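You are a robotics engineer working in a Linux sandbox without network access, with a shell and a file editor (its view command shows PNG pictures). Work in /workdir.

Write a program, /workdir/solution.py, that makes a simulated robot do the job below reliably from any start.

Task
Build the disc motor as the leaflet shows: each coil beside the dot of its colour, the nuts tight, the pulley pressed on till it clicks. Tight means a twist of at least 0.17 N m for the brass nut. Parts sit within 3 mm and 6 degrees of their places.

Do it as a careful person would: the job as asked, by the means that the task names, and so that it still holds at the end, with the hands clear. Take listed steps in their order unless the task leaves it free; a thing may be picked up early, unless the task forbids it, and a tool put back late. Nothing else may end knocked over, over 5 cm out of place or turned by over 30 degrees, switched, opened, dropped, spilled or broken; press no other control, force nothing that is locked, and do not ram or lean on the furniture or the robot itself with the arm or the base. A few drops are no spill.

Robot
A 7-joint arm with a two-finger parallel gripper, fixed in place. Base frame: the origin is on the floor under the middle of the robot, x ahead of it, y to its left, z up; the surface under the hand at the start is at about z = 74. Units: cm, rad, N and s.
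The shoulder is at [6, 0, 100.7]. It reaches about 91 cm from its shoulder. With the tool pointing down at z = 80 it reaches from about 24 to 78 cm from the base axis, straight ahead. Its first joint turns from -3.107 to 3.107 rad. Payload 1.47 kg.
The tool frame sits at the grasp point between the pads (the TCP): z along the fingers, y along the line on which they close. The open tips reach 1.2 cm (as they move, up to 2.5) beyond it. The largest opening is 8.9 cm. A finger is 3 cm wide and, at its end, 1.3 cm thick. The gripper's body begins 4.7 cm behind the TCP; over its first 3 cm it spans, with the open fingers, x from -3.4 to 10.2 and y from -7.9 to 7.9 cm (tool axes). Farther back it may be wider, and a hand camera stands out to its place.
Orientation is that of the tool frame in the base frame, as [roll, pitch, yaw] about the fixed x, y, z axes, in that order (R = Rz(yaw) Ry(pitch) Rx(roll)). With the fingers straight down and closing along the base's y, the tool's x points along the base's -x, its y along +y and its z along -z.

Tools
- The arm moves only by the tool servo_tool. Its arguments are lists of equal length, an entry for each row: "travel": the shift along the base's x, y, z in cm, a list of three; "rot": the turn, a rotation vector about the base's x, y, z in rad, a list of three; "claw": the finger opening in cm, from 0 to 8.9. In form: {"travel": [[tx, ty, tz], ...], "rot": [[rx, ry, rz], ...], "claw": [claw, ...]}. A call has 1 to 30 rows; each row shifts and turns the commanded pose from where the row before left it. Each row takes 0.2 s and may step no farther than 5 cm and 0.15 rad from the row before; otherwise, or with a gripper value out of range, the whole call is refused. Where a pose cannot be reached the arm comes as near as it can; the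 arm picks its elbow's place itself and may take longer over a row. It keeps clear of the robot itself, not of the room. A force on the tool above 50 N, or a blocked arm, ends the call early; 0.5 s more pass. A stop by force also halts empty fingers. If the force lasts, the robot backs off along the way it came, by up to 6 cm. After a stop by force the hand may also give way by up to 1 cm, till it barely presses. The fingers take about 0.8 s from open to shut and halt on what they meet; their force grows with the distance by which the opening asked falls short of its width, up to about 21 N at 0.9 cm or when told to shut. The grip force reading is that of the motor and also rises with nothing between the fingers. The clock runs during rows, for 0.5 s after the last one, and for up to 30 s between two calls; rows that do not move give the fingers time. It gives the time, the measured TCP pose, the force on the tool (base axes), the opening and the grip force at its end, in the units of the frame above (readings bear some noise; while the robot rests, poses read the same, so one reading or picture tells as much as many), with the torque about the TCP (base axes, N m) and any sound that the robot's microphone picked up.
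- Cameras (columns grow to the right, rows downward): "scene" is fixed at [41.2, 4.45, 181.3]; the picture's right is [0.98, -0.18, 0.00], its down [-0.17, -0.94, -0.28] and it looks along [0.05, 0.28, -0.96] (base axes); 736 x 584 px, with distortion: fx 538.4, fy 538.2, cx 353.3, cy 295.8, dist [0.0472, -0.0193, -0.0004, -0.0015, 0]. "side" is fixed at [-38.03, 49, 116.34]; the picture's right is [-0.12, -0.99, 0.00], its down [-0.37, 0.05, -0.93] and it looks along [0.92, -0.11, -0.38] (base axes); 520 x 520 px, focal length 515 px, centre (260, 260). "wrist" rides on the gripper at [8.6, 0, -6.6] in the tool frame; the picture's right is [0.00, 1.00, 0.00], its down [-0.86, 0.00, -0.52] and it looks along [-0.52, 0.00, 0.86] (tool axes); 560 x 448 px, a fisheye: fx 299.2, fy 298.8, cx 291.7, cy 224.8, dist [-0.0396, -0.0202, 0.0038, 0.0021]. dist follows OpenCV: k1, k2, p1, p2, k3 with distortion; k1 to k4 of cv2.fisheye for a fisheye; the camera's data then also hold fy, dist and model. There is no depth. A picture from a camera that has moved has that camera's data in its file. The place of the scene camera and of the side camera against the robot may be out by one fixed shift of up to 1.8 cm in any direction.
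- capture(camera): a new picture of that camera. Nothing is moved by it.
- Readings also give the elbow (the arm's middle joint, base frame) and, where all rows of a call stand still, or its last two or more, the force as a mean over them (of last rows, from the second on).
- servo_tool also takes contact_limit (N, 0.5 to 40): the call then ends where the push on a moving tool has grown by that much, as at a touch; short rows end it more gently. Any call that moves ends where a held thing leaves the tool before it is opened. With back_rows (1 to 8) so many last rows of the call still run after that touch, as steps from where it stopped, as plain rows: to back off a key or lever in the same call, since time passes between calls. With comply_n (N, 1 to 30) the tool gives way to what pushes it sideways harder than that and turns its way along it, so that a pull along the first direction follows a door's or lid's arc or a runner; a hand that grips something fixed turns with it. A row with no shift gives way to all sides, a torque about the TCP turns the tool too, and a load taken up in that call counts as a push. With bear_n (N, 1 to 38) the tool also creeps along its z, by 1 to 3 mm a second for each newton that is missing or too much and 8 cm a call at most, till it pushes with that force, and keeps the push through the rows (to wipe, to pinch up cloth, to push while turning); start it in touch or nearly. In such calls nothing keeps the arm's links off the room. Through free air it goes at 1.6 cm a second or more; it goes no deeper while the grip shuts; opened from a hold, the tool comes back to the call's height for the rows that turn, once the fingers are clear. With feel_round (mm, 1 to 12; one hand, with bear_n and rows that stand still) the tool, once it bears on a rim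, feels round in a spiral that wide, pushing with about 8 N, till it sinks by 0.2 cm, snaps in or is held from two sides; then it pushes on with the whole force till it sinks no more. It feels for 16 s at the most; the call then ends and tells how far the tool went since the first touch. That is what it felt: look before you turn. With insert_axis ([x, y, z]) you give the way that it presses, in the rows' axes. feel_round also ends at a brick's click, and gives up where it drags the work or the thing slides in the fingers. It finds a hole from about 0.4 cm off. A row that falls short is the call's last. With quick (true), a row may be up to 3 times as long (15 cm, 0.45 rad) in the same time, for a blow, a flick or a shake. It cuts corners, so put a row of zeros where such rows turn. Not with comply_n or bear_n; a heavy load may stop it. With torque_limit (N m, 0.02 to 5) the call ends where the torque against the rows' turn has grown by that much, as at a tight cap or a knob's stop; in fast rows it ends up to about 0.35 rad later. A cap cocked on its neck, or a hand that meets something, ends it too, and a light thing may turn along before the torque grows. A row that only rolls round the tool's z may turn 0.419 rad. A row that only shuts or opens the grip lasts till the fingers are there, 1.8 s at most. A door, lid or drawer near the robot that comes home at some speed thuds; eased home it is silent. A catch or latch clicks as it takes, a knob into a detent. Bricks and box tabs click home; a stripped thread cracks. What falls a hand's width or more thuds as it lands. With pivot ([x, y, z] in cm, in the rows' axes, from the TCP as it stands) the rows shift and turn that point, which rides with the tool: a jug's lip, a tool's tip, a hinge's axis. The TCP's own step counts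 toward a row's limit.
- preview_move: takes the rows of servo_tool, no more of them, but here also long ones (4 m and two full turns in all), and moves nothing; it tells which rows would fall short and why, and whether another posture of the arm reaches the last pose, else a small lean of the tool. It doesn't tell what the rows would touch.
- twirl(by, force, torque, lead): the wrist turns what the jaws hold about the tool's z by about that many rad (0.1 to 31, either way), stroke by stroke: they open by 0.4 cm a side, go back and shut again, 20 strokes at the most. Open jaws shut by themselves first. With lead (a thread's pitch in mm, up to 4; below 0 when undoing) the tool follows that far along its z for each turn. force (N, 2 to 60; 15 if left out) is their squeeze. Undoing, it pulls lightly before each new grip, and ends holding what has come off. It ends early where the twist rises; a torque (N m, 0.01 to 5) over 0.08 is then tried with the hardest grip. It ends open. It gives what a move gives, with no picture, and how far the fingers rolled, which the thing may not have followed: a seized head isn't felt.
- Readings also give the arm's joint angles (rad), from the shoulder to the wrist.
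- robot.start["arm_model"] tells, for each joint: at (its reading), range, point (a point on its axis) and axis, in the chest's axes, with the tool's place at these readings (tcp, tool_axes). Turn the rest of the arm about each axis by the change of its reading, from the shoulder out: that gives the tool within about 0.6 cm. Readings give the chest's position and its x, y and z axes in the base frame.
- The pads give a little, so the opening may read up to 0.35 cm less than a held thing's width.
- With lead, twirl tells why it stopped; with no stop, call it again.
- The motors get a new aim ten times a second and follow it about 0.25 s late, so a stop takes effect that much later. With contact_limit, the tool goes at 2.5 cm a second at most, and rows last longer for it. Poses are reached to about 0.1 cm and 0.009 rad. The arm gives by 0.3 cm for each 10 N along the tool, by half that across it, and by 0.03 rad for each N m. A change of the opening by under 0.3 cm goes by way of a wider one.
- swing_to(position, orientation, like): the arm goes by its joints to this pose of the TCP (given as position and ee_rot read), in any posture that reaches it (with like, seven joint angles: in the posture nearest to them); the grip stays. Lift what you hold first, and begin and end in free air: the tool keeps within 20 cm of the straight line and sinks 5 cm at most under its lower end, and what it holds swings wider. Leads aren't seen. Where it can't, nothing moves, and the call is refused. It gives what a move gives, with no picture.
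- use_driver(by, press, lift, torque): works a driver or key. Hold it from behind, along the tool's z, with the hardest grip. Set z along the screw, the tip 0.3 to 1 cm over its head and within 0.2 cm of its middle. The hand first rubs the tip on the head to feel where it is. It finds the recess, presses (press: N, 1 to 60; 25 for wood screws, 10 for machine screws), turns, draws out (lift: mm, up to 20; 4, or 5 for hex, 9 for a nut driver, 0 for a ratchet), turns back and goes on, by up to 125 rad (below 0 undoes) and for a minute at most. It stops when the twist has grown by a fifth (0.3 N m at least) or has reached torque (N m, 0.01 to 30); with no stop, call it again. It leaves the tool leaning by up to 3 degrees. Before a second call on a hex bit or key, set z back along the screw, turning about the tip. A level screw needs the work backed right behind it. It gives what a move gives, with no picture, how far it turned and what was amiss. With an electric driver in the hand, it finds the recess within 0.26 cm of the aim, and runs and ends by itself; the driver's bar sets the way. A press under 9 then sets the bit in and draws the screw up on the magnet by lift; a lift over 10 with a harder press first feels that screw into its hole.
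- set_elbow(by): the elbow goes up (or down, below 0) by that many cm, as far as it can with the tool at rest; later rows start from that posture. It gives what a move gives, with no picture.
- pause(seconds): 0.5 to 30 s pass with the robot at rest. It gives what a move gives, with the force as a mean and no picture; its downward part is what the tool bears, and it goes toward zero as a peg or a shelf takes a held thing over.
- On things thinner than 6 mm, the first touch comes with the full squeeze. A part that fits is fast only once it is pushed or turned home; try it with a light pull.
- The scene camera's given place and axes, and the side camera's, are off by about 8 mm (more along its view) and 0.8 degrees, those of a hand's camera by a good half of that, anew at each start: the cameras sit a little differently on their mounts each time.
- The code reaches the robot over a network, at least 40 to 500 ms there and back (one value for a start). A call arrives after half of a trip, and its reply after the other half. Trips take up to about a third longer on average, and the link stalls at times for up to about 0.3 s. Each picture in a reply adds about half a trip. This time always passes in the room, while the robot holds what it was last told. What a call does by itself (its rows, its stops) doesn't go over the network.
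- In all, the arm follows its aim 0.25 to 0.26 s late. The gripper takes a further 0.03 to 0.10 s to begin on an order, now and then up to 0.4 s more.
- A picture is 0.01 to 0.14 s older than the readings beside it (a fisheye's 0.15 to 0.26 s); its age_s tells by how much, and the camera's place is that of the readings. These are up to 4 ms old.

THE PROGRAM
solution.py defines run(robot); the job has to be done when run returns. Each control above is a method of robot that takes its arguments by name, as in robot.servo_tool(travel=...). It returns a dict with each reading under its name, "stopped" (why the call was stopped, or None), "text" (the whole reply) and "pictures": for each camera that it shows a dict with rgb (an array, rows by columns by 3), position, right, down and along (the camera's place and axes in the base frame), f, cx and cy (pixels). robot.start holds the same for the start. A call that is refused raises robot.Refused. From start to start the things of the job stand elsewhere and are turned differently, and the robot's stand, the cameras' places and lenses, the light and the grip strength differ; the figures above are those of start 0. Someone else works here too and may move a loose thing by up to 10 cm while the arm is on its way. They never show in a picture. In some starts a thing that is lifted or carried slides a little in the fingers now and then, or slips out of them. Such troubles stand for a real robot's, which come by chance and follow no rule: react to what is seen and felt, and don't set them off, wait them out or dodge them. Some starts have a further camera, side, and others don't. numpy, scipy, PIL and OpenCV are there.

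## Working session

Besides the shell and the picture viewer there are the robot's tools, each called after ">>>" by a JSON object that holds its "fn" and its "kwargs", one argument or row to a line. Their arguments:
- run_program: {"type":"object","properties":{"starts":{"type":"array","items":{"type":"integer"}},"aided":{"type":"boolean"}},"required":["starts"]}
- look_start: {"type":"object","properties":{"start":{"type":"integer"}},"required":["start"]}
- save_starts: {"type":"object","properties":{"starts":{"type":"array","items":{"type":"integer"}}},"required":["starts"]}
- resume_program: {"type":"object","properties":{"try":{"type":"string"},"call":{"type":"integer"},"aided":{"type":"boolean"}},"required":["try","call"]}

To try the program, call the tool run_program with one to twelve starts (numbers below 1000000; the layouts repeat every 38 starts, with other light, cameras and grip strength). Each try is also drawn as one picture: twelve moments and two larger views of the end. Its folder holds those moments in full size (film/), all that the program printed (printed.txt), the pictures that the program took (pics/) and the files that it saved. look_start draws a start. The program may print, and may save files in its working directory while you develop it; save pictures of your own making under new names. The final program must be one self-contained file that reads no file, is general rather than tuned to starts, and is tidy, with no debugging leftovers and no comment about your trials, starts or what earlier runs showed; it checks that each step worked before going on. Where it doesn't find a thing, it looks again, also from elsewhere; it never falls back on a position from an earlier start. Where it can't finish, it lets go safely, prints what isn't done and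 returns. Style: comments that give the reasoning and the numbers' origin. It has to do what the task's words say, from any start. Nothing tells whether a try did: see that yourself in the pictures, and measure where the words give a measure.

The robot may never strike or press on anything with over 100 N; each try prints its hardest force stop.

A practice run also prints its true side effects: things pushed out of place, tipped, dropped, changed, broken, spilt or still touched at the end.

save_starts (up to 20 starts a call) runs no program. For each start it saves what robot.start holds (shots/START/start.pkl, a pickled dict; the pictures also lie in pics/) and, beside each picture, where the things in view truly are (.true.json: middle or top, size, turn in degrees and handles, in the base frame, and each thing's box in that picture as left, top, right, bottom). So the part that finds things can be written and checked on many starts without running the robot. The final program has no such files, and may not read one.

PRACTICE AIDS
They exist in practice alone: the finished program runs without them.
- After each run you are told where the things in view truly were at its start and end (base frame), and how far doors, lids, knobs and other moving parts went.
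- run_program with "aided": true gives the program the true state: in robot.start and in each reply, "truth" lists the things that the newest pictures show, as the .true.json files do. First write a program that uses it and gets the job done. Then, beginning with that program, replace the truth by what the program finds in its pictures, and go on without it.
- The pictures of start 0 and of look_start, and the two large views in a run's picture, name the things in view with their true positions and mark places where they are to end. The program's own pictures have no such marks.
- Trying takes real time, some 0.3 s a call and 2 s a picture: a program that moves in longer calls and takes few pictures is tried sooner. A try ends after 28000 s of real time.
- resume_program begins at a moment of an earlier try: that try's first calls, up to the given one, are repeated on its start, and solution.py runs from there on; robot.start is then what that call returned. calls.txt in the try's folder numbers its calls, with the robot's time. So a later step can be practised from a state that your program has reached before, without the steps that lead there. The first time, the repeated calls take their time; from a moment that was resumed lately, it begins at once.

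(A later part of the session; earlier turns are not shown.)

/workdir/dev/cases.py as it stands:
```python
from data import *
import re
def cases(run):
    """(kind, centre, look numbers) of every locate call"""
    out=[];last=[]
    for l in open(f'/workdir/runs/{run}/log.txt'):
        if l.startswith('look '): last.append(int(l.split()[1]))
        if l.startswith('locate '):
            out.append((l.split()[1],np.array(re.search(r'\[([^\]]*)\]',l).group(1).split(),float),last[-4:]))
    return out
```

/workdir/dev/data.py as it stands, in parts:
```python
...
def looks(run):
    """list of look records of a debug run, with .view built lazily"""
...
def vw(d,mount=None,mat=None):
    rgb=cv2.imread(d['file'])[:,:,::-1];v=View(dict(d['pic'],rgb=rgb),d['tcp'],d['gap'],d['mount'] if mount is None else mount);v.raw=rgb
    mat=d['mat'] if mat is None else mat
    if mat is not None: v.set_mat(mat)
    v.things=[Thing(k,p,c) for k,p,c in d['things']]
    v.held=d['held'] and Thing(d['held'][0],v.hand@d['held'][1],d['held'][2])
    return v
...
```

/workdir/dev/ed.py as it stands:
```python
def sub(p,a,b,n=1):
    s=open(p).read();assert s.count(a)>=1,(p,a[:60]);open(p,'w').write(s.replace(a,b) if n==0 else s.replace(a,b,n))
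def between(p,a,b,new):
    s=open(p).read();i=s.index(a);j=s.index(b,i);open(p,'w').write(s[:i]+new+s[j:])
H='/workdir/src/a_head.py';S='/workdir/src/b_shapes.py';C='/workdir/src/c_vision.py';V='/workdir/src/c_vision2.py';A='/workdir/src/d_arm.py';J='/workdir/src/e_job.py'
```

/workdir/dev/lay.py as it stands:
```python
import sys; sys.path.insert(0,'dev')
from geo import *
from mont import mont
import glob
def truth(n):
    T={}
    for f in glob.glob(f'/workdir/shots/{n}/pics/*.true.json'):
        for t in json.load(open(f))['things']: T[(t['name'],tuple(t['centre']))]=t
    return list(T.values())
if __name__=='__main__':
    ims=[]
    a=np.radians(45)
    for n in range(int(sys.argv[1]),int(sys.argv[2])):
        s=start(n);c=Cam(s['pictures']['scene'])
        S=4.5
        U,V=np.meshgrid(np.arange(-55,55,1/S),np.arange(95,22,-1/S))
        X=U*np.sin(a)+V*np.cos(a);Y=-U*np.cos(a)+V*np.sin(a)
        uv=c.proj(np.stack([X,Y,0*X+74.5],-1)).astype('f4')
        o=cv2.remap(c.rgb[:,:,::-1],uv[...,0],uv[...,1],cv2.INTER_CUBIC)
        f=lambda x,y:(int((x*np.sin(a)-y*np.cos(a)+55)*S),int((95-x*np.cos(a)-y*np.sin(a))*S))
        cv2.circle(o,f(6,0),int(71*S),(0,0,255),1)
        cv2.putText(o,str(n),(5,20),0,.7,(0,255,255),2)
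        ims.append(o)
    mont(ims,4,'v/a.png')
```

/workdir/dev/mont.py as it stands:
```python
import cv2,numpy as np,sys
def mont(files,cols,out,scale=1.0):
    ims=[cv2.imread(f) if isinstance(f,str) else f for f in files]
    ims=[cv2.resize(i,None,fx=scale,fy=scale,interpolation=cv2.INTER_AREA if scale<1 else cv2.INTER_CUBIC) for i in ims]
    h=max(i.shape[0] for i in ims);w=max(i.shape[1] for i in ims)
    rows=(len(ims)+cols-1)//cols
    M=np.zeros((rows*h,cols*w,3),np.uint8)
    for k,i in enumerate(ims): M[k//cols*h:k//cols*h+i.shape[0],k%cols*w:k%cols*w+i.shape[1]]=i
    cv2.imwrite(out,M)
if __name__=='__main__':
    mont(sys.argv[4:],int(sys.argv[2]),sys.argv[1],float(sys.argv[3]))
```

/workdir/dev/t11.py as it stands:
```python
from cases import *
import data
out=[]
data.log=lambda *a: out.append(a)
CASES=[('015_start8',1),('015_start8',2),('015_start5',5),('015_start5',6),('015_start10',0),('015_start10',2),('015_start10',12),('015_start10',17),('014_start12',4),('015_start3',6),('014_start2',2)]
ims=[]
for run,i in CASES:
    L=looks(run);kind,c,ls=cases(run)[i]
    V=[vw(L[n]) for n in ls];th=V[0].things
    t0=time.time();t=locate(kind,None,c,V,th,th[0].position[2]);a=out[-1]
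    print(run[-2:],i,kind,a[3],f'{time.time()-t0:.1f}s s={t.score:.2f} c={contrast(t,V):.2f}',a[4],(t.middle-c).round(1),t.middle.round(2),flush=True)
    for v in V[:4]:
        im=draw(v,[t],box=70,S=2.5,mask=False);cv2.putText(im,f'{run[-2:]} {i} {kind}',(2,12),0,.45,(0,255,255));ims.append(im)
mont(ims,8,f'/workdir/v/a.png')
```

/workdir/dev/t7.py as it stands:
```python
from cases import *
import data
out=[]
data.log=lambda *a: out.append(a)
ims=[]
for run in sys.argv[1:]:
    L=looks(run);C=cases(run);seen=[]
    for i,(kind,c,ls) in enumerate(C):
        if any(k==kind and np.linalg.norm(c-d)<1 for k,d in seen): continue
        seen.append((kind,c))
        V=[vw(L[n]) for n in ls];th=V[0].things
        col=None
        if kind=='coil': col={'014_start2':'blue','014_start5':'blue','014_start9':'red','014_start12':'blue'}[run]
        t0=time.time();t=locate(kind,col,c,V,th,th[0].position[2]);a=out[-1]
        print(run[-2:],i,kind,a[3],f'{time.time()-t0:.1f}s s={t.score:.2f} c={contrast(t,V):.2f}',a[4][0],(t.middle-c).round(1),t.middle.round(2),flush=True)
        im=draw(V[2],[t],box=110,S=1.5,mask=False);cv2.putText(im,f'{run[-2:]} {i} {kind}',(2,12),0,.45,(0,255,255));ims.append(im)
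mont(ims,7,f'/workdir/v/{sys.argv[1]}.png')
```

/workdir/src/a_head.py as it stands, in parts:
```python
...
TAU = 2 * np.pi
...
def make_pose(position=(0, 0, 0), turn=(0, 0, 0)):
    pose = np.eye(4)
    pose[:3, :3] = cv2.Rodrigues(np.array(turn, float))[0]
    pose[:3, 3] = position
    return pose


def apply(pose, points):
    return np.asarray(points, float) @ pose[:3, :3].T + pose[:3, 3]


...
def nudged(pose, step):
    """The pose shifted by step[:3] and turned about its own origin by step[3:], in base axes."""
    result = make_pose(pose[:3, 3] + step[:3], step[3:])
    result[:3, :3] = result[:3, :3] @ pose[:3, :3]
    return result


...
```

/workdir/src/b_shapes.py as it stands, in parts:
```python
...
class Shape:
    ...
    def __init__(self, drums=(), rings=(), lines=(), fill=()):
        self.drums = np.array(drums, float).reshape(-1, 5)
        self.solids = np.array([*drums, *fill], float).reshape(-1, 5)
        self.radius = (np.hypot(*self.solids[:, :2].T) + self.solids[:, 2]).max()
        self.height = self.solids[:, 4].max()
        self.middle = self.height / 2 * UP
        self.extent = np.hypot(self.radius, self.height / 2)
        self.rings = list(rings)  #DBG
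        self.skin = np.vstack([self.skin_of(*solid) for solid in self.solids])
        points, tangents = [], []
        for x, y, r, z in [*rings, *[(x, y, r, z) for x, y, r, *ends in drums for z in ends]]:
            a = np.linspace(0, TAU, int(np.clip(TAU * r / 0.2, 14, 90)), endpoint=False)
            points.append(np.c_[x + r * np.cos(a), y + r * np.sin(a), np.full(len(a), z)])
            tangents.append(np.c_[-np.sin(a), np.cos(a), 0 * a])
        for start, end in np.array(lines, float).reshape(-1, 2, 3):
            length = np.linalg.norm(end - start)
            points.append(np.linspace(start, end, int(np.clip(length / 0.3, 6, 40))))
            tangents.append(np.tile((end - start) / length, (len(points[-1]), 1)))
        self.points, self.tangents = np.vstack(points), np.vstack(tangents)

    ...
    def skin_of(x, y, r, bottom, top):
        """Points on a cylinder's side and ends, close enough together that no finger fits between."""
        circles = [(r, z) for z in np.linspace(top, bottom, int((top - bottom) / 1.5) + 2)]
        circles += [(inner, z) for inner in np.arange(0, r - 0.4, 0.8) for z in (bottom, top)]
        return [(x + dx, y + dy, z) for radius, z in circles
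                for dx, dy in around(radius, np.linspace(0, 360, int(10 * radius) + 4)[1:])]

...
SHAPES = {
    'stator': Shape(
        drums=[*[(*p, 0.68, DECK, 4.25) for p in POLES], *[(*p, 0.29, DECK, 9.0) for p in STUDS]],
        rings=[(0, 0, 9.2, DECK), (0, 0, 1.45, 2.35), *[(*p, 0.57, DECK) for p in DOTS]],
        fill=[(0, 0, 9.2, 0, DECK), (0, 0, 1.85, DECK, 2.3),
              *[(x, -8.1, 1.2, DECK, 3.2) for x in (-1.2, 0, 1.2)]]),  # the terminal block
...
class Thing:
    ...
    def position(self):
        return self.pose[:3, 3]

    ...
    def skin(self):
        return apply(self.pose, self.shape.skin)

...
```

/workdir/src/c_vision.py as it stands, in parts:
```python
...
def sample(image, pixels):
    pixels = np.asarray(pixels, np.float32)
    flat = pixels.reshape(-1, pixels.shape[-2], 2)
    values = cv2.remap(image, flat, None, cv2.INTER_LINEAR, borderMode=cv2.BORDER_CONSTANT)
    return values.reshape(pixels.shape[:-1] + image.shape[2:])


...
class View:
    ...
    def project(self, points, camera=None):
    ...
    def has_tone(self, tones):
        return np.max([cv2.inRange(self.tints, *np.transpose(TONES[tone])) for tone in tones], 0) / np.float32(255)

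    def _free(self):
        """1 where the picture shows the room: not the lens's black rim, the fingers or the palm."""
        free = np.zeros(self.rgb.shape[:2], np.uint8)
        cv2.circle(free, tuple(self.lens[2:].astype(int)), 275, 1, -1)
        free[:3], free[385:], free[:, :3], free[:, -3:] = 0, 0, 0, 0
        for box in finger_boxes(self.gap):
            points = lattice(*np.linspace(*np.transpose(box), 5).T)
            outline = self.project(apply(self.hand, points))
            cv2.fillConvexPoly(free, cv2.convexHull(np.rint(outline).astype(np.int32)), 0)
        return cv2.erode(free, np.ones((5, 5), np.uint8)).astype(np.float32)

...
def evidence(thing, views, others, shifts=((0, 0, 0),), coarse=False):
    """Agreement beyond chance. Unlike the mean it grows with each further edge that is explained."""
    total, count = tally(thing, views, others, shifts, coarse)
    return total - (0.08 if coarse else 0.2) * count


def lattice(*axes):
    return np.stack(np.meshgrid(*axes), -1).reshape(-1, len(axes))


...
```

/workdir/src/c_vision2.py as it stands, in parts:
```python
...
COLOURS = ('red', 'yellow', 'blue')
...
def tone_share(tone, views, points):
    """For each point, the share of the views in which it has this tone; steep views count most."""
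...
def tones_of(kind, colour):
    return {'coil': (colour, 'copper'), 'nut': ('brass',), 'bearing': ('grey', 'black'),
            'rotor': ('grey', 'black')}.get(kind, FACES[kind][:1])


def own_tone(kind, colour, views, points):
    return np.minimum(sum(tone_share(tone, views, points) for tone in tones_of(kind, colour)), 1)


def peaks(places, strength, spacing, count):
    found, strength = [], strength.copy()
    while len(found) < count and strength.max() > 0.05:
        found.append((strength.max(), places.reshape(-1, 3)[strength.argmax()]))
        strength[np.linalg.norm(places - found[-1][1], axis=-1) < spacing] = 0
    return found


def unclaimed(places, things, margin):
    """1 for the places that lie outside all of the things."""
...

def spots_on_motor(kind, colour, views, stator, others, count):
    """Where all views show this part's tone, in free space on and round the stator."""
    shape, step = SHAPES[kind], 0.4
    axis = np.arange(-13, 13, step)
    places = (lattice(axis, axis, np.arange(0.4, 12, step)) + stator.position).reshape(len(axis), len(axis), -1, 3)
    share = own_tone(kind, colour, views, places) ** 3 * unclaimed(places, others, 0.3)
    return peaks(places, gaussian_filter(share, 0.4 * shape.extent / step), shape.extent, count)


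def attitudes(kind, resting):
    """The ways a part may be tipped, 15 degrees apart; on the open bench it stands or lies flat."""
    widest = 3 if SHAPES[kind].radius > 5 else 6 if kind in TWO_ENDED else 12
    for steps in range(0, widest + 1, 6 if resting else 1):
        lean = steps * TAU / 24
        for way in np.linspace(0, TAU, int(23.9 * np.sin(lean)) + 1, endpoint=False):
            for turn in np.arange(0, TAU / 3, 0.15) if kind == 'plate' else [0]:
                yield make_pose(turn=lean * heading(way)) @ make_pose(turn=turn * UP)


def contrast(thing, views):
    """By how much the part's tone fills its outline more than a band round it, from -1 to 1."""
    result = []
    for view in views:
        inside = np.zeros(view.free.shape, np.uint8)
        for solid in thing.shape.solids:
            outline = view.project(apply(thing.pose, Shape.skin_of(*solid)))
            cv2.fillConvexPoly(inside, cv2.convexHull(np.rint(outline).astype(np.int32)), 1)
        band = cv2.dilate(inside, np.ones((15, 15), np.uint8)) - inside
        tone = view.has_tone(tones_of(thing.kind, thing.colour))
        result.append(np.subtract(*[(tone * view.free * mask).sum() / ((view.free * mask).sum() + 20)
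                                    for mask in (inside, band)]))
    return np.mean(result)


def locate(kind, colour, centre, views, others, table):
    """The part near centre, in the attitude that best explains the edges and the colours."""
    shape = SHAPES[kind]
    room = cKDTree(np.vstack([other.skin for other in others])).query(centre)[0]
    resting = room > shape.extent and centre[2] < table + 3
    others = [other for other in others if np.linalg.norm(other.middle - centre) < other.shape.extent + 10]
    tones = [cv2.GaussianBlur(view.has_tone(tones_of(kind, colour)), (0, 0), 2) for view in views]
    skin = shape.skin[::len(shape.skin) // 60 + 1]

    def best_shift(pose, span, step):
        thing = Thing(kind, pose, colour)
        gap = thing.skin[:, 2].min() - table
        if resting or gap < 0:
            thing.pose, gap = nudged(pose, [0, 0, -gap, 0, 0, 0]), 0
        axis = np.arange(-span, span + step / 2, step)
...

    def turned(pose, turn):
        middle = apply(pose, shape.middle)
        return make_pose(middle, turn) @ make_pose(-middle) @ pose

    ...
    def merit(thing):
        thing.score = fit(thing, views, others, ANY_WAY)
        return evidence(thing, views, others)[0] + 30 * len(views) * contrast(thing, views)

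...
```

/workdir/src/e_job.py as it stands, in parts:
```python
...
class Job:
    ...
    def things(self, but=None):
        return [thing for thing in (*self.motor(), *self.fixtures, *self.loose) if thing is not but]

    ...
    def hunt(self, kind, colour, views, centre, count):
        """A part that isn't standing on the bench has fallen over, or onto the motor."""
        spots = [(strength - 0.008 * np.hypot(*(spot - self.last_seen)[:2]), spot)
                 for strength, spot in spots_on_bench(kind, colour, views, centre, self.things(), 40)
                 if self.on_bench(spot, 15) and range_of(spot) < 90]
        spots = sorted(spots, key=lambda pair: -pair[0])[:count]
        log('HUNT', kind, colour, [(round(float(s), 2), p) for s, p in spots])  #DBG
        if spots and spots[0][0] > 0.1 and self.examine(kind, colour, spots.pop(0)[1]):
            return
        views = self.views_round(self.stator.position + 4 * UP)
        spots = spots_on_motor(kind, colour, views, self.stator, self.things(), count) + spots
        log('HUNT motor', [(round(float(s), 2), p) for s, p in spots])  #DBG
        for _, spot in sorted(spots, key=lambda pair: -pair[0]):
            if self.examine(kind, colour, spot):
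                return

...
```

View /workdir/v/a.png

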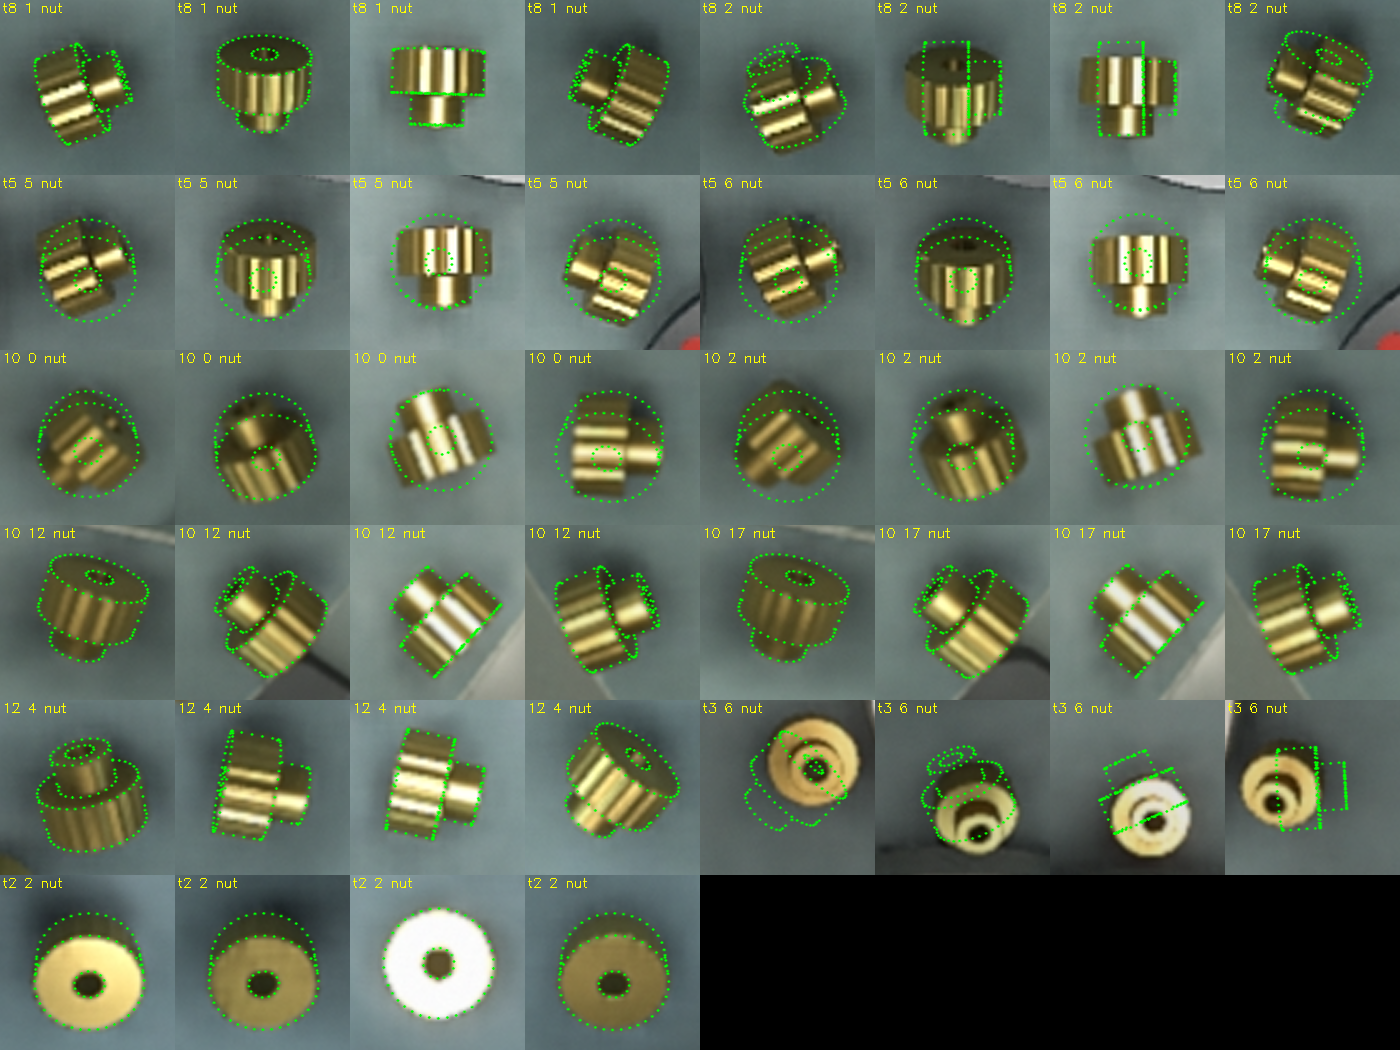

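```bash
cd /workdir/dev && python3 - <<'E'
from ed import *
sub(S,"""        self.skin = np.vstack([self.skin_of(*solid) for solid in self.solids])
""","""        self.hulls = [np.array(self.skin_of(*solid)) for solid in self.solids]
        self.skin = np.vstack(self.hulls)
""")
sub(C,"""    def _free(self):""","""    def silhouette(self, thing):
        mask = np.zeros(self.free.shape, np.uint8)
        for hull in thing.shape.hulls:
            outline = np.rint(8 * self.project(apply(thing.pose, hull))).astype(np.int32)
            cv2.fillConvexPoly(mask, cv2.convexHull(outline), 1, shift=3)
        return mask

    def _free(self):""")
between(V,"def spots_on_motor","def attitudes",'''def spots_near(kind, colour, views, foot, span, others, count):
    """Where all views show this part's tone, in the free space over a point of the bench."""
    shape, step = SHAPES[kind], 0.4
    axis = np.arange(-span, span, step)
    places = (lattice(axis, axis, np.arange(0.4, 12, step)) + foot).reshape(len(axis), len(axis), -1, 3)
    share = own_tone(kind, colour, views, places) ** 3 * unclaimed(places, others, 0.3)
    return peaks(places, gaussian_filter(share, 0.4 * shape.extent / step), shape.extent, count)


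''')
between(V,"        inside = np.zeros(view.free.shape, np.uint8)\n        for solid","        band =","        inside = view.silhouette(thing)\n")
between(V,"    tones = [cv2.GaussianBlur(view.has_tone","    def turned(",'''    # A pixel speaks for the part if it has its tone, unless all round it has that tone too.
    tones = [view.has_tone(tones_of(kind, colour)) for view in views]
    votes = [cv2.GaussianBlur(view.free * (tone - np.maximum(cv2.blur(tone, (99, 99)), 0.5)), (0, 0), 1.5)
             for tone, view in zip(tones, views)]
    # A body's mean silhouette is a quarter of its surface.
    area = sum(TAU * r * (r + top - bottom) for _, _, r, bottom, top in shape.solids) / 4

    def best_shift(pose, span, step):
        thing = Thing(kind, pose, colour)
        gap = thing.skin[:, 2].min() - table
        if resting or gap < 0:
            thing.pose, gap = nudged(pose, [0, 0, -gap, 0, 0, 0]), 0
        axis = np.arange(-span, span + step / 2, step)
        shifts = lattice(axis, axis, [0] if resting else axis[(axis > -gap - 0.2) & (np.abs(axis) < 1)])
        merit = evidence(thing, views, others, shifts, coarse=True)
        for vote, view in zip(votes, views):
            inside = cv2.findNonZero(view.silhouette(thing))
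            if inside is not None:
                moved = view.project(thing.middle + shifts) - view.project(thing.middle)
                size = len(inside) / area * (np.linalg.norm(view.eye - centre) / view.lens[0]) ** 2
                merit += WV * size * sample(vote, inside[::len(inside) // 150 + 1, 0] + moved[:, None]).mean(1)
        return merit.max(), make_pose(shifts[merit.argmax()]) @ thing.pose

''')
sub(V,"def locate(","WV = 100\ndef locate(")
sub(J,"spots_on_motor(kind, colour, views, self.stator, self.things(), count)","spots_near(kind, colour, views, self.stator.position, 13, self.things(), count)")
E
python3 t11.py
```

```text
t8 1 nut rest 3.3s s=0.34 c=0.85 [(0.34, 67, 0.85, 89), (0.34, 67, 0.85, 89), (0.24, 13, 0.72, 5), (0.19, -2, 0.71, 93)] [-0.2  0.1 -0.2] [60.9  -9.94 75.27]
t8 2 nut rest 4.4s s=0.32 c=0.85 [(0.32, 54, 0.85, 89), (0.24, 15, 0.74, 5), (0.32, 54, 0.85, 89), (0.25, 27, 0.67, 91)] [-0.2  0.2  0.3] [60.9  -9.95 75.29]
t5 5 nut rest 3.3s s=0.36 c=0.85 [(0.36, 74, 0.85, 90), (0.22, 12, 0.7, 93), (0.23, 13, 0.64, 87), (0.26, 20, 0.73, 7)] [-0.2 -0.3 -0.2] [51.62  3.95 75.25]
t5 6 nut rest 4.0s s=0.21 c=0.71 [(0.28, 26, 0.75, 4), (0.22, 9, 0.7, 92), (0.28, 26, 0.75, 4), (0.2, 1, 0.71, 78)] [-0.2 -0.3  0. ] [51.84  3.83 74.99]
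10 0 nut rest 3.9s s=0.29 c=0.71 [(0.28, 28, 0.7, 8), (0.22, 11, 0.68, 87), (0.21, 6, 0.7, 86), (0.28, 28, 0.7, 8)] [-0.6  0.9 -0.4] [65.38 -0.18 74.77]
10 2 nut rest 4.5s s=0.38 c=0.82 [(0.38, 82, 0.82, 88), (0.38, 82, 0.82, 88), (0.2, 0, 0.71, 98), (0.27, 32, 0.64, 86)] [ 0.2 -0.   0.3] [64.95 -1.26 75.23]
10 12 nut rest 3.2s s=0.36 c=0.83 [(0.36, 73, 0.83, 89), (0.36, 73, 0.83, 89), (0.25, 25, 0.68, 89), (0.25, 18, 0.73, 7)] [-0.  -0.6  0. ] [65.39 -8.91 75.2 ]
10 17 nut rest 3.2s s=0.39 c=0.82 [(0.39, 85, 0.82, 89), (0.39, 85, 0.82, 89), (0.26, 30, 0.67, 88), (0.25, 25, 0.66, 88)] [ 0.2 -0.1  0.3] [65.38 -8.9  75.25]
12 4 nut rest 3.2s s=0.37 c=0.85 [(0.37, 74, 0.85, 88), (0.37, 74, 0.85, 88), (0.19, 0, 0.71, 81), (0.27, 22, 0.73, 0)] [-0.1 -0.1  0.3] [62.58  0.98 75.24]
t3 6 nut rest 4.0s s=0.09 c=0.41 [(0.08, -51, 0.41, 78), (0.08, -50, 0.34, 95), (0.08, -51, 0.41, 78), (0.09, -47, 0.41, 81)] [-2.3 -3.1 -0.4] [61.09 14.2  74.87]
t2 2 nut rest 4.4s s=0.68 c=0.71 [(0.67, 146, 0.71, 1), (0.67, 146, 0.71, 1), (0.34, 66, 0.41, 176), (0.19, -4, 0.62, 93)] [-0. -0.  0.] [23.99 43.5  75.01]
```

```bash
cd /workdir/dev && cat > t12.py <<'E'
from cases import *
import data
for run,i in [('015_start5',6),('015_start10',0)]:
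    L=looks(run);kind,c,ls=cases(run)[i]
    views=[vw(L[n]) for n in ls];others=views[0].things;table=others[0].position[2];shape=SHAPES[kind];centre=c
    tones = [view.has_tone(tones_of(kind, None)) for view in views]
    votes = [cv2.GaussianBlur(view.free * (tone - np.maximum(cv2.blur(tone, (99, 99)), 0.5)), (0, 0), 1.0) for tone, view in zip(tones, views)]
    area = sum(TAU * r * (r + top - bottom) for _, _, r, bottom, top in shape.solids) / 4
    for att in attitudes(kind,True):
        pose=make_pose(centre) @ att @ make_pose(-shape.middle)
        thing=Thing(kind,pose);gap = thing.skin[:, 2].min() - table;thing.pose=nudged(pose, [0, 0, -gap, 0, 0, 0])
        axis=np.arange(-2,2.01,.2);shifts=lattice(axis,axis,[0])
        e=evidence(thing, views, others, shifts, coarse=True);m=0
        for vote, view in zip(votes, views):
            inside = cv2.findNonZero(view.silhouette(thing))
            moved = view.project(thing.middle + shifts) - view.project(thing.middle)
            size = len(inside) / area * (np.linalg.norm(view.eye - centre) / view.lens[0]) ** 2
            m = m+ 100 * size * sample(vote, inside[::len(inside) // 150 + 1, 0] + moved[:, None]).mean(1)
        k=m.argmax();k2=(m+e).argmax();print(att[:3,2].round(2),f'{m[k]:.0f} {e[k]:.0f} | {m[k2]:.0f} {e[k2]:.0f}')
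E
python3 t12.py
```

```text
[0. 0. 1.] 90 34 | 90 34
[ 0. -1.  0.] 96 28 | 91 33
[ 0.26 -0.97  0.  ] 82 19 | 82 24
[ 0.5  -0.87  0.  ] 80 3 | 79 8
[ 0.71 -0.71  0.  ] 82 -4 | 82 -4
[ 0.87 -0.5   0.  ] 86 -32 | 86 -32
[ 0.97 -0.26  0.  ] 95 -42 | 88 -29
[ 1. -0.  0.] 110 6 | 110 6
[0.97 0.26 0.  ] 108 -3 | 108 -3
[0.87 0.5  0.  ] 93 -37 | 89 -31
[0.71 0.71 0.  ] 87 -17 | 87 -17
[0.5  0.87 0.  ] 85 -1 | 85 -1
[0.26 0.97 0.  ] 80 13 | 73 21
[0. 1. 0.] 83 18 | 82 35
[-0.26  0.97 -0.  ] 96 35 | 96 35
[-0.5   0.87  0.  ] 100 13 | 98 15
[-0.71  0.71  0.  ] 98 -12 | 98 -12
[-0.87  0.5   0.  ] 94 -19 | 94 -19
[-0.97  0.26  0.  ] 90 -41 | 90 -41
[-1.  0.  0.] 81 -63 | 68 -14
[-0.97 -0.26  0.  ] 80 -60 | 64 -22
[-0.87 -0.5   0.  ] 90 -41 | 90 -41
[-0.71 -0.71  0.  ] 95 -9 | 95 -9
[-0.5  -0.87  0.  ] 96 -6 | 91 -0
[-0.26 -0.97  0.  ] 99 19 | 99 19
[ 0. -0. -1.] 83 28 | 82 31
[0. 0. 1.] 76 36 | 76 36
[ 0. -1.  0.] 64 17 | 63 19
[ 0.26 -0.97  0.  ] 70 27 | 70 27
[ 0.5  -0.87  0.  ] 77 29 | 77 29
[ 0.71 -0.71  0.  ] 85 9 | 78 17
[ 0.87 -0.5   0.  ] 76 -19 | 76 -19
[ 0.97 -0.26  0.  ] 75 -14 | 75 -11
[ 1. -0.  0.] 75 -24 | 71 -21
[0.97 0.26 0.  ] 68 -47 | 59 -12
[0.87 0.5  0.  ] 67 -42 | 52 -14
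[0.71 0.71 0.  ] 70 -18 | 70 -18
[0.5  0.87 0.  ] 77 -8 | 77 -8
[0.26 0.97 0.  ] 79 -2 | 67 12
[0. 1. 0.] 81 35 | 81 35
[-0.26  0.97 -0.  ] 76 44 | 76 44
[-0.5   0.87  0.  ] 68 38 | 68 38
[-0.71  0.71  0.  ] 66 19 | 66 19
[-0.87  0.5   0.  ] 68 -2 | 68 -2
[-0.97  0.26  0.  ] 73 -25 | 73 -25
[-1.  0.  0.] 77 -26 | 77 -26
[-0.97 -0.26  0.  ] 94 5 | 94 5
[-0.87 -0.5   0.  ] 89 8 | 89 8
[-0.71 -0.71  0.  ] 76 -20 | 76 -20
[-0.5  -0.87  0.  ] 72 -15 | 70 -3
[-0.26 -0.97  0.  ] 68 11 | 68 11
[ 0. -0. -1.] 63 24 | 61 32
```

```bash
cd /workdir/dev && python3 - <<'E'
from ed import *
sub(V,"WV = 100\n","")
sub(V,"merit += WV * size","merit += trust * size")
sub(V,"""    # A body's mean silhouette""","""    trust = 100 if 'grey' in tones_of(kind, colour) else 400  # bare steel mirrors the mat in places
    # A body's mean silhouette""")
sub(V,"+ 30 * len(views) * contrast(thing, views)","+ 0.3 * trust * len(views) * contrast(thing, views)")
E
python3 t11.py | cut -c1-60; sed -i "s/if kind=='coil': col=.*/if kind=='coil': col=max(COLOURS,key=lambda k:tone_share(k,V,c+lattice(*[np.linspace(-1.5,1.5,7)]*3)).mean())/" t7.py; (python3 t7.py 014_start2 014_start5 014_start9 015_start3 > /tmp/o1.txt &  python3 t7.py 014_start12 015_start5 015_start8 015_start10 > /tmp/o2.txt; wait); cut -c1-100 /tmp/o1.txt /tmp/o2.txt
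```

```text
t8 1 nut rest 3.5s s=0.34 c=0.85 [(0.34, 64, 0.85, 89), (0.3
t8 2 nut rest 4.1s s=0.31 c=0.85 [(0.31, 52, 0.85, 89), (0.3
t5 5 nut rest 3.3s s=0.36 c=0.85 [(0.36, 74, 0.85, 90), (0.3
t5 6 nut rest 4.0s s=0.34 c=0.86 [(0.34, 64, 0.86, 90), (0.3
10 0 nut rest 4.3s s=0.34 c=0.81 [(0.34, 65, 0.81, 88), (0.3
10 2 nut rest 3.9s s=0.38 c=0.82 [(0.38, 81, 0.83, 88), (0.3
10 12 nut rest 4.3s s=0.36 c=0.83 [(0.36, 72, 0.83, 89), (0.
10 17 nut rest 3.8s s=0.38 c=0.82 [(0.38, 83, 0.82, 89), (0.
12 4 nut rest 4.8s s=0.37 c=0.84 [(0.37, 77, 0.84, 88), (0.3
t3 6 nut rest 3.2s s=0.11 c=0.47 [(0.11, -37, 0.46, 85), (0.
t2 2 nut rest 3.4s s=0.67 c=0.71 [(0.68, 148, 0.71, 1), (0.6
t2 0 sleeve rest 2.4s s=0.62 c=0.68 (0.61, 149, 0.68, 90) [ 0.1 -0.1  0. ] [22.22 42.96 74.84]
t2 1 nut rest 3.7s s=0.67 c=0.71 (0.67, 153, 0.71, 1) [ 1.9  0.4 -0.2] [23.99 43.5  75.01]
t2 2 nut rest 3.6s s=0.67 c=0.71 (0.68, 148, 0.71, 1) [-0. -0.  0.] [23.99 43.5  75.01]
t2 3 shaft rest 3.9s s=0.34 c=0.67 (0.34, 85, 0.67, 93) [-0.4 -0.2 -0. ] [47.17 37.33 74.88]
t2 4 shaft rest 4.4s s=0.33 c=0.58 (0.33, 80, 0.58, 93) [ 0. -0.  0.] [52.99 37.38 74.87]
t2 10 shaft  12.4s s=0.10 c=0.10 (0.1, -58, 0.1, 123) [-1.5  1.6  1.4] [56.19 62.   76.26]
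t2 11 coil rest 3.1s s=0.47 c=0.84 (0.47, 122, 0.84, 89) [ 0.6  0.3 -0. ] [48.22 37.77 75.58]
t5 0 sleeve rest 2.6s s=0.62 c=0.71 (0.62, 141, 0.71, 89) [-0.9  0.3  0.1] [24.63 44.15 74.87]
t5 1 sleeve rest 2.3s s=0.64 c=0.61 (0.64, 149, 0.61, 89) [ 0.1 -0.3  0.1] [25.33 52.6  74.88]
t5 2 coil rest 3.0s s=0.48 c=0.86 (0.48, 124, 0.86, 90) [-0.1  0.1  0. ] [26.72 43.34 75.65]
t5 3 pulley rest 4.4s s=0.45 c=0.91 (0.45, 171, 0.91, 88) [-0.5  0.8  0. ] [26.32 44.09 75.73]
t5 4 pulley rest 4.2s s=0.39 c=0.89 (0.39, 126, 0.89, 88) [ 0.  0. -0.] [24.71 42.12 75.72]
t9 0 sleeve rest 3.5s s=0.64 c=0.77 (0.64, 158, 0.77, 89) [ 0.2 -0.9  0. ] [34.94 44.89 74.8 ]
t9 2 pulley rest 4.4s s=0.44 c=0.86 (0.44, 149, 0.86, 86) [-2.2  0.1  0. ] [29.11 43.27 75.67]
t9 3 sleeve rest 3.2s s=0.64 c=0.74 (0.64, 159, 0.74, 89) [-0.7  0.2  0.1] [35.22 45.58 74.81]
t9 4 pulley rest 5.8s s=0.42 c=0.88 (0.42, 144, 0.88, 86) [-0.  -0.2  0.9] [29.1  43.27 75.67]
t9 5 coil  8.5s s=0.56 c=0.77 (0.56, 169, 0.77, 40) [-0.1  0.3  1.3] [32.25 32.54 76.45]
t9 8 bearing  6.7s s=0.11 c=0.14 (0.1, -19, 0.13, 89) [-0.2  0.2  1.5] [32.26 32.87 76.83]
t9 9 bearing rest 5.0s s=0.36 c=0.28 (0.36, 110, 0.28, 92) [-0.8  0.5  0.8] [34.29 46.29 75.42]
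t9 10 coil  7.6s s=0.29 c=0.65 (0.29, 39, 0.66, 91) [ 0.3 -0.4  0.6] [29.42 43.04 75.77]
t9 11 coil  10.0s s=0.11 c=-0.01 (0.11, -38, -0.01, 82) [-2.1  1.2  0.8] [37.73 29.97 81.95]
t9 12 coil  9.8s s=0.07 c=0.07 (0.07, -52, 0.07, 96) [-1.9  1.6  1.2] [37.91 34.35 86.8 ]
t9 13 coil  9.9s s=0.10 c=0.07 (0.09, -45, 0.07, 100) [-2.   1.3  0.6] [37.87 29.62 83.77]
t3 0 nut rest 4.0s s=0.69 c=0.72 (0.7, 155, 0.71, 1) [-0.3  0.2 -0.1] [ 68.66 -11.65  75.03]
t3 1 bearing rest 6.0s s=0.12 c=0.45 (0.13, -46, 0.46, 94) [-2.9  0.4 -0.2] [31.92 36.22 75.19]
t3 2 bearing rest 4.8s s=0.73 c=0.68 (0.73, 318, 0.68, 0) [0. 0. 0.] [31.17 36.17 74.63]
t3 3 shaft rest 6.2s s=0.32 c=0.57 (0.32, 76, 0.57, 93) [-0.5  0.1 -0. ] [39.83 36.4  74.91]
t3 4 coil rest 4.3s s=0.52 c=0.82 (0.52, 142, 0.82, 89) [-0.2 -0.2 -0.1] [27.86 46.88 75.55]
t3 6 nut rest 4.3s s=0.11 c=0.47 (0.11, -37, 0.46, 85) [-2.6 -3.  -0.2] [60.82 14.27 75.08]
t3 7 nut rest 5.2s s=0.59 c=0.67 (0.59, 188, 0.67, 179) [-0.1 -0.   0. ] [60.68 13.39 75.07]
12 0 nut rest 3.6s s=0.02 c=0.00 (0.02, -78, 0.0, 81) [-2.1 -1.6 -0. ] [53.82 -3.53 75.17]
12 1 nut rest 3.2s s=0.42 c=0.00 (0.42, 109, 0.0, 173) [0.1 0.1 0.1] [32.32 27.62 75.04]
12 2 bearing rest 3.8s s=0.28 c=0.25 (0.28, 55, 0.26, 91) [-0.1  1.1  0.5] [-4.64 63.85 75.12]
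12 3 bearing rest 3.5s s=0.74 c=0.77 (0.74, 321, 0.77, 0) [-0. -0.  0.] [32.38 27.47 74.58]
12 4 nut rest 3.0s s=0.37 c=0.84 (0.37, 77, 0.84, 88) [-0.1 -0.1  0.3] [62.58  0.98 75.24]
12 6 bearing rest 3.5s s=0.39 c=0.37 (0.39, 139, 0.36, 93) [-2.6 -2.   1. ] [48.83 59.91 75.6 ]
12 7 bearing rest 4.0s s=0.43 c=0.49 (0.43, 152, 0.49, 90) [0.4 0.9 0.1] [56.4  -1.   75.42]
12 19 bearing rest 3.1s s=0.26 c=0.18 (0.26, 42, 0.18, 80) [1.6 2.1 1. ] [ 0.29 67.97 75.53]
12 20 bearing  12.3s s=0.16 c=-0.00 (0.16, -22, -0.0, 64) [1.  0.6 0.1] [48.59 31.52 78.91]
12 21 bearing  13.9s s=0.13 c=0.03 (0.13, -39, 0.03, 19) [-1.2 -0.3  1.1] [45.6  32.29 79.91]
12 22 bearing  13.8s s=0.24 c=0.07 (0.25, 31, 0.07, 54) [-1.5 -1.5  1.3] [44.88 28.26 80.05]
12 23 bearing rest 3.0s s=0.30 c=0.20 (0.3, 62, 0.21, 94) [2.1 2.7 0.7] [-4.46 63.82 75.24]
12 24 pulley rest 4.9s s=0.41 c=0.90 (0.41, 139, 0.9, 88) [ 0.7 -0.6 -0. ] [19.45 53.98 75.64]
12 25 pulley  21.4s s=0.40 c=0.90 (0.4, 133, 0.9, 88) [ 0.  -0.1 -0. ] [56.45 -1.94 78.35]
12 26 pulley rest 3.6s s=0.37 c=0.86 (0.37, 98, 0.86, 9) [-0.  -0.   0.7] [56.65 -1.86 75.46]
12 30 bearing  12.8s s=0.15 c=-0.00 (0.15, -29, -0.0, 63) [0.1 0.8 0.4] [48.88 31.32 79.13]
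12 35 pulley  20.2s s=0.49 c=0.78 (0.48, 144, 0.77, 7) [-0.9  0.3 -2.2] [34.67 38.06 75.34]
t5 0 bearing rest 4.5s s=0.71 c=0.87 (0.71, 317, 0.87, 0) [ 1.5  1.5 -0.8] [26.17 41.37 74.6 ]
t5 1 coil rest 4.4s s=0.18 c=0.63 (0.18, -6, 0.64, 93) [-2.8 -2.9  0.2] [22.58 43.15 75.77]
t5 2 coil rest 4.0s s=0.68 c=0.87 (0.7, 215, 0.86, 0) [0. 0. 0.] [22.82 42.96 75.21]
t5 3 nut rest 5.1s s=0.16 c=0.63 (0.16, -18, 0.64, 92) [-2.4 -1.5 -0.5] [ 62.97 -10.33  74.72]
t5 4 nut rest 4.9s s=0.54 c=0.71 (0.54, 159, 0.7, 178) [-0.3  0.3 -0.1] [51.53  4.58 75.09]
t5 7 nut  20.3s s=0.13 c=0.00 (0.13, -26, 0.0, 65) [0.9 1.8 0.2] [62.88 37.33 84.24]
t5 8 nut  15.5s s=0.26 c=0.00 (0.26, 4, 0.0, 73) [ 1.   1.  -2.7] [46.91 23.74 74.53]
t5 9 nut  16.5s s=0.15 c=-0.00 (0.15, -17, -0.0, 65) [ 2.   2.  -0.3] [65.51 37.48 82.5 ]
t5 10 nut rest 3.1s s=0.17 c=0.00 (0.16, -13, 0.0, 91) [ 2.  -1.7 -0. ] [45.21  0.35 74.96]
t5 11 nut rest 2.8s s=0.18 c=0.00 (0.18, -5, 0.0, 93) [-2.8  3.  -0.4] [38.04  7.45 74.59]
t8 0 nut rest 3.0s s=0.54 c=0.70 (0.54, 167, 0.7, 179) [-1.4 -2.3 -0.1] [ 59.66 -12.27  75.09]
t8 3 nut  14.3s s=0.09 c=0.19 (0.09, -44, 0.19, 94) [-1.9  1.9 -1.5] [41.43 27.95 76.54]
t8 4 nut  15.1s s=0.13 c=0.00 (0.13, -17, 0.0, 107) [ 1.5  1.8 -1.6] [35.94 23.45 75.99]
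t8 5 nut  13.8s s=0.09 c=0.19 (0.06, -48, 0.2, 75) [ 1.7 -2.  -1.3] [38.95 14.85 76.29]
t8 6 nut rest 3.2s s=0.23 c=0.00 (0.23, 15, 0.0, 84) [ 2.5  1.6 -0.2] [ 80.8  -23.72  74.84]
t8 7 nut rest 3.3s s=0.16 c=0.00 (0.16, -15, 0.0, 85) [1.5 0.7 0.2] [ 77.42 -27.06  75.16]
t8 8 nut rest 3.0s s=0.17 c=0.00 (0.17, -11, 0.0, 91) [ 2.  -1.7 -0.2] [ 2.7  35.74 74.77]
t8 12 nut rest 3.3s s=0.19 c=0.01 (0.19, -4, 0.01, 90) [-1.7 -1.3 -0. ] [43.86 61.37 74.97]
10 0 nut rest 2.8s s=0.34 c=0.81 (0.34, 65, 0.81, 88) [-0.5  1.   0. ] [65.51 -0.12 75.21]
10 1 rotor rest 0.8s s=0.62 c=0.82 (0.63, 351, 0.81, 0) [ 0. -0. -0.] [62.38  9.07 75.04]
10 2 nut rest 3.0s s=0.38 c=0.82 (0.38, 81, 0.83, 88) [ 0.2 -0.   0.3] [64.95 -1.25 75.22]
10 3 coil rest 2.9s s=0.71 c=0.92 (0.73, 229, 0.9, 0) [ 0. -0. -0.] [31.93 48.52 75.18]
10 5 bearing rest 3.2s s=0.73 c=0.75 (0.73, 321, 0.75, 0) [ 0.2  0.1 -0.3] [33.43 29.31 74.56]
10 7 nut  12.9s s=0.11 c=0.00 (0.11, -21, 0.0, 81) [ 1.9 -2.2 -1.6] [50.86 33.54 76.01]
10 8 nut  13.7s s=0.15 c=0.18 (0.21, 2, 0.21, 96) [-0.3 -1.5 -2.3] [43.87 27.79 74.84]
10 9 nut  14.3s s=0.12 c=-0.00 (0.12, -29, -0.0, 84) [-2.1  0.5  0.4] [45.3  25.81 77.56]
10 10 nut rest 3.1s s=0.10 c=0.01 (0.1, -23, 0.01, 88) [1.  3.  0.1] [79.76 42.95 75.06]
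10 11 nut rest 4.0s s=0.30 c=0.00 (0.3, 48, 0.0, 91) [-1.4 -0.7 -0.3] [ 7.83 75.64 74.67]
10 12 nut rest 3.1s s=0.36 c=0.83 (0.36, 72, 0.83, 89) [-0.  -0.6  0. ] [65.39 -8.91 75.2 ]
10 16 nut  15.2s s=0.13 c=0.03 (0.12, -35, 0.03, 90) [ 2.  -1.3 -0.5] [55.43 32.41 77.86]
```

```bash
cd /workdir/dev && cat > t13.py <<'E'
from cases import *
for run in sys.argv[1:]:
    L=looks(run);C=cases(run);seen=[]
    for i,(kind,c,ls) in enumerate(C):
        if any(k==kind and np.linalg.norm(c-d)<1 for k,d in seen): continue
        seen.append((kind,c))
        V=[vw(L[n]) for n in ls];th=V[0].things
        col=None
        if kind=='coil': col=max(COLOURS,key=lambda k:tone_share(k,V,c+lattice(*[np.linspace(-1.5,1.5,7)]*3)).mean())
        t0=time.time();s=spots_near(kind,col,V,np.array([*c[:2],th[0].position[2]]),7,th,2)
        print(run[-2:],i,kind,f'{time.time()-t0:.1f}',*[f'{a:.2f} {(p-c).round(1)}' for a,p in s],flush=True)
E
(python3 t13.py 014_start2 014_start5 014_start9 015_start3 > /tmp/o1.txt &  python3 t13.py 014_start12 015_start5 015_start8 015_start10 > /tmp/o2.txt; wait); cut -c1-100 /tmp/o1.txt /tmp/o2.txt | sed 's/  */ /g'
```

```text
t2 0 sleeve 0.1 0.44 [ 0.6 -0.6 -0.4] 0.28 [-1.4 1.4 -0.4]
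t2 1 nut 0.1 0.70 [ 6.6 -7. 2.8] 0.56 [ 6.6 -7. 4.4]
t2 2 nut 0.1 0.60 [ 5. -7. 3.] 0.52 [ 5.4 -7. 4.6]
t2 3 shaft 0.4 0.33 [ 1.8 -7. 3.5] 0.22 [-7. -2.6 10.7]
t2 4 shaft 0.2 0.37 [-2.6 -7. 4. ] 0.28 [-3. -5.8 10.8]
t2 10 shaft 0.2 0.93 [ 6.6 6.6 10.7] 0.93 [ 2.2 1. -0.5]
t2 11 coil 0.3 0.71 [ 0.6 0.2 -0.4] 0.52 [0.6 0.6 1.6]
t5 0 sleeve 0.1 0.44 [-0.6 0.6 -0.4] 0.25 [-0.6 -2.2 -0.4]
t5 1 sleeve 0.1 0.53 [ 0.2 -0.2 -0.4] 0.26 [ 0.2 -3. -0.4]
t5 2 coil 0.1 0.71 [-0.2 0.2 0. ] 0.47 [0.2 0.2 2. ]
t5 3 pulley 0.1 0.75 [-0.6 1. -0.5] 0.56 [-0.6 1. 1.5]
t5 4 pulley 0.1 0.70 [ 0.2 -0.2 -0.1] 0.46 [ 0.2 -0.2 1.9]
t9 0 sleeve 0.1 0.44 [ 0.6 -1. -0.4] 0.27 [-2.2 -0.6 -0.4]
t9 2 pulley 0.1 0.71 [-2.2 0.2 -0.1] 0.47 [-2.2 0.2 1.9]
t9 3 sleeve 0.1 0.46 [-1. 0.2 -0.4] 0.24 [ 1.8 -0.2 -0.4]
t9 4 pulley 0.1 0.69 [ 0.2 -0.2 0.8] 0.46 [ 0.2 -0.2 2.8]
t9 5 coil 0.1 0.88 [-0.2 0.2 0.8] 0.83 [-0.2 -0.2 2.8]
t9 8 bearing 0.1 0.97 [-4.2 -7. 4.2] 0.97 [-4.6 -7. 2.6]
t9 9 bearing 0.2 0.84 [-0.2 -0.2 -0.2] 0.82 [ 1.4 -0.6 -0.2]
t9 10 coil 0.1 0.66 [ 0.2 -0.2 0.4] 0.50 [-0.2 -0.2 2.4]
t9 11 coil 0.1 0.38 [-7. 3.8 -6.8] 0.34 [-7. 3.4 -4.8]
t9 12 coil 0.1 0.50 [ -7. 0.2 -10.4] 0.39 [-7. 0.6 -8.4]
t9 13 coil 0.1 0.74 [-5. 6.6 -5.2] 0.48 [-4.6 5.4 -3.6]
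t3 0 nut 0.1 0.35 [-0.2 0.2 -0.7] 0.31 [-0.2 0.2 0.9]
t3 1 bearing 0.2 0.94 [-3.8 0.2 -1. ] 0.84 [-3.4 0.2 0.6]
t3 2 bearing 0.1 0.95 [ 0.2 0.2 -0.2] 0.84 [0.2 0.2 1.4]
t3 3 shaft 0.2 0.11 [ 1. -0.2 -0.5] 0.06 [-3. 1. -0.5]
t3 4 coil 0.1 0.68 [-0.2 -0.2 0. ] 0.44 [ 0.2 -0.2 2. ]
t3 6 nut 0.3 0.59 [-3. -3.8 -0.4] 0.46 [-2.2 -7. 10.4]
t3 7 nut 0.1 0.33 [-0.2 0.2 -0.6] 0.23 [-0.2 -0.2 1. ]
12 0 nut 0.1 0.66 [ 6.6 3.4 -0.8] 0.56 [6.6 3. 0.8]
12 1 nut 0.1 0.07 [-7. 6.2 3.8]
12 2 bearing 0.1 0.97 [ 5.8 6.6 -0.2] 0.97 [-7. -7. 11.]
12 3 bearing 0.1 0.93 [ 0.2 0.2 -0.2] 0.92 [6.6 3.8 3.4]
12 4 nut 0.1 0.58 [-0.2 0.2 0.2] 0.37 [-0.2 0.2 1.8]
12 6 bearing 0.3 0.99 [ 6.6 -0.6 3.8] 0.99 [ 5.4 1. -0.2]
12 7 bearing 0.1 1.00 [-7. -7. 10.2] 0.99 [-7. -7. 8.6]
12 19 bearing 0.1 0.97 [ 5.8 6.6 -0.2] 0.92 [ 0.2 1. -0.2]
12 20 bearing 0.4 0.99 [1.4 1.4 0.4] 0.99 [-2.2 0.6 0.8]
12 21 bearing 0.3 0.99 [ 1. -3.4 0.8] 0.99 [2.2 0.2 0.8]
12 22 bearing 0.3 0.99 [2.6 2.2 0.4] 0.99 [-1. 1.8 0.8]
12 23 bearing 0.2 0.99 [ 6.6 6.6 -0.2] 0.94 [-7. -7. 4.2]
12 24 pulley 0.1 0.72 [ 0.6 -0.6 -0.1] 0.47 [ 0.6 -0.6 1.9]
12 25 pulley 0.1 0.69 [ 0.2 -0.2 -0.4] 0.51 [ 0.2 -0.2 1.6]
12 26 pulley 0.1 0.88 [-0.2 0.2 0.4] 0.69 [-0.2 -0.2 2.4]
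12 30 bearing 0.4 0.99 [0.2 1.8 0.8] 0.99 [-3. 1. 0.8]
12 35 pulley 0.2 0.58 [-6.2 -5.4 0. ] 0.42 [-1. 0.2 0. ]
t5 0 bearing 0.1 0.93 [ 1.4 1.4 -1. ] 0.86 [1.4 1.4 0.6]
t5 1 coil 0.2 0.69 [-2.6 -3.4 0. ] 0.50 [-2.6 -3. 2. ]
t5 2 coil 0.2 0.63 [0.2 0.2 0.8] 0.49 [-5. -7. 2.4]
t5 3 nut 0.1 0.40 [-2.6 -1.4 -0.8] 0.25 [6.6 6.6 2. ]
t5 4 nut 0.1 0.35 [-0.2 0.2 -0.8] 0.26 [-0.2 0.2 0.8]
t5 7 nut 0.4
t5 8 nut 0.2 0.11 [ 4.6 6.6 -0.4]
t5 9 nut 0.4 0.07 [ 6.2 5.8 -3.6]
t5 10 nut 0.1
t5 11 nut 0.1
t8 0 nut 0.1 0.37 [-1.4 -2.2 -0.8] 0.25 [-1.4 -2.2 0.8]
t8 3 nut 0.2 0.08 [-2.6 2.2 -1.2]
t8 4 nut 0.1 0.15 [ 6.6 6.6 -0.8] 0.13 [ 5. -7. -0.8]
t8 5 nut 0.1 0.08 [ 2.2 -2.6 -0.8]
t8 6 nut 0.1 0.44 [-7. -2.6 -0.6] 0.22 [-7. -2.6 1. ]
t8 7 nut 0.1 0.82 [-7. 1.4 -0.6] 0.73 [-5.8 0.2 -0.6]
t8 8 nut 0.1
t8 12 nut 0.2
10 0 nut 0.1 0.56 [-0.6 1. -0.8] 0.46 [-0.6 1. 0.8]
10 1 rotor 0.1 0.87 [ 0.2 0.2 -0.7] 0.60 [-0.2 -0.6 4.9]
10 2 nut 0.1 0.51 [ 0.2 -0.2 0.2] 0.32 [ 0.2 -0.2 1.8]
10 3 coil 0.1 0.83 [-0.2 0.2 0.4] 0.59 [0.2 0.2 2.4]
10 5 bearing 0.1 1.00 [-4.6 -7. -0.5] 1.00 [-4.2 -7. 2.3]
10 7 nut 0.2
10 8 nut 0.1 0.06 [-0.2 -2.2 -0.4]
10 9 nut 0.1 0.10 [-3.4 1.4 -0.4]
10 10 nut 0.2 0.07 [-4.6 3.4 6.2] 0.06 [-4.6 -0.2 2.2]
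10 11 nut 0.1
10 12 nut 0.1 0.54 [-0.2 -0.6 -0.8] 0.47 [-0.6 6.6 -0. ]
10 16 nut 0.2 0.09 [ 3.4 -1.8 -1.6]
```

```bash
cd /workdir && grep -n -E "^stator|TROUBLE|REFUSED|SHORT|force|blocked" runs/015_start10/log.txt | cut -c1-220 | head -50; cat runs/015_start10/printed.txt | tail -20
```

```text
158:    174.6 [66.32 -1.07 77.23] e [0.06 0.03 0.92] [-0.4 -0.1  0.1] F [-0.7 -0.7 -0.5] g 2.48 q [ 0.01  0.03  0.66 -0.33] stopped in row 10: the force on the tool changed by as much as was asked; the commanded pose now
170:TROUBLE the nut is not where it was
295:TROUBLE the coil slipped out of the fingers
418:TROUBLE it found no way there; nothing moved
428:    479.7 [33.12 29.21 77.33] e [-0.   -0.02  0.49] [ 0.   0.3 -0. ] F [0.8 1.1 0.4] g 2.8 q [-0.51  0.71 -0.46  0.17] stopped in row 10: the force on the tool changed by as much as was asked; the commanded pose now 
649:SHORT ['out of reach, approached as far as the arm can: row 11 (row 11: the arm is stretched; short by 0.1 cm and 0.07 rad)']
682:SHORT ['out of reach, approached as far as the arm can: row 25 (row 25: the arm is stretched; short by 1.1 cm and 0.052 rad)']
728:TROUBLE not seen
nut the nut is not where it was
coil the coil slipped out of the fingers
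bearing it found no way there; nothing moved
nut not seen
Not done: lower bearing, coil, coil, coil, coil, coil, coil, shaft, rotor, sleeve, sleeve, sleeve, bearing plate, upper bearing, nut, nut, nut, pulley
```

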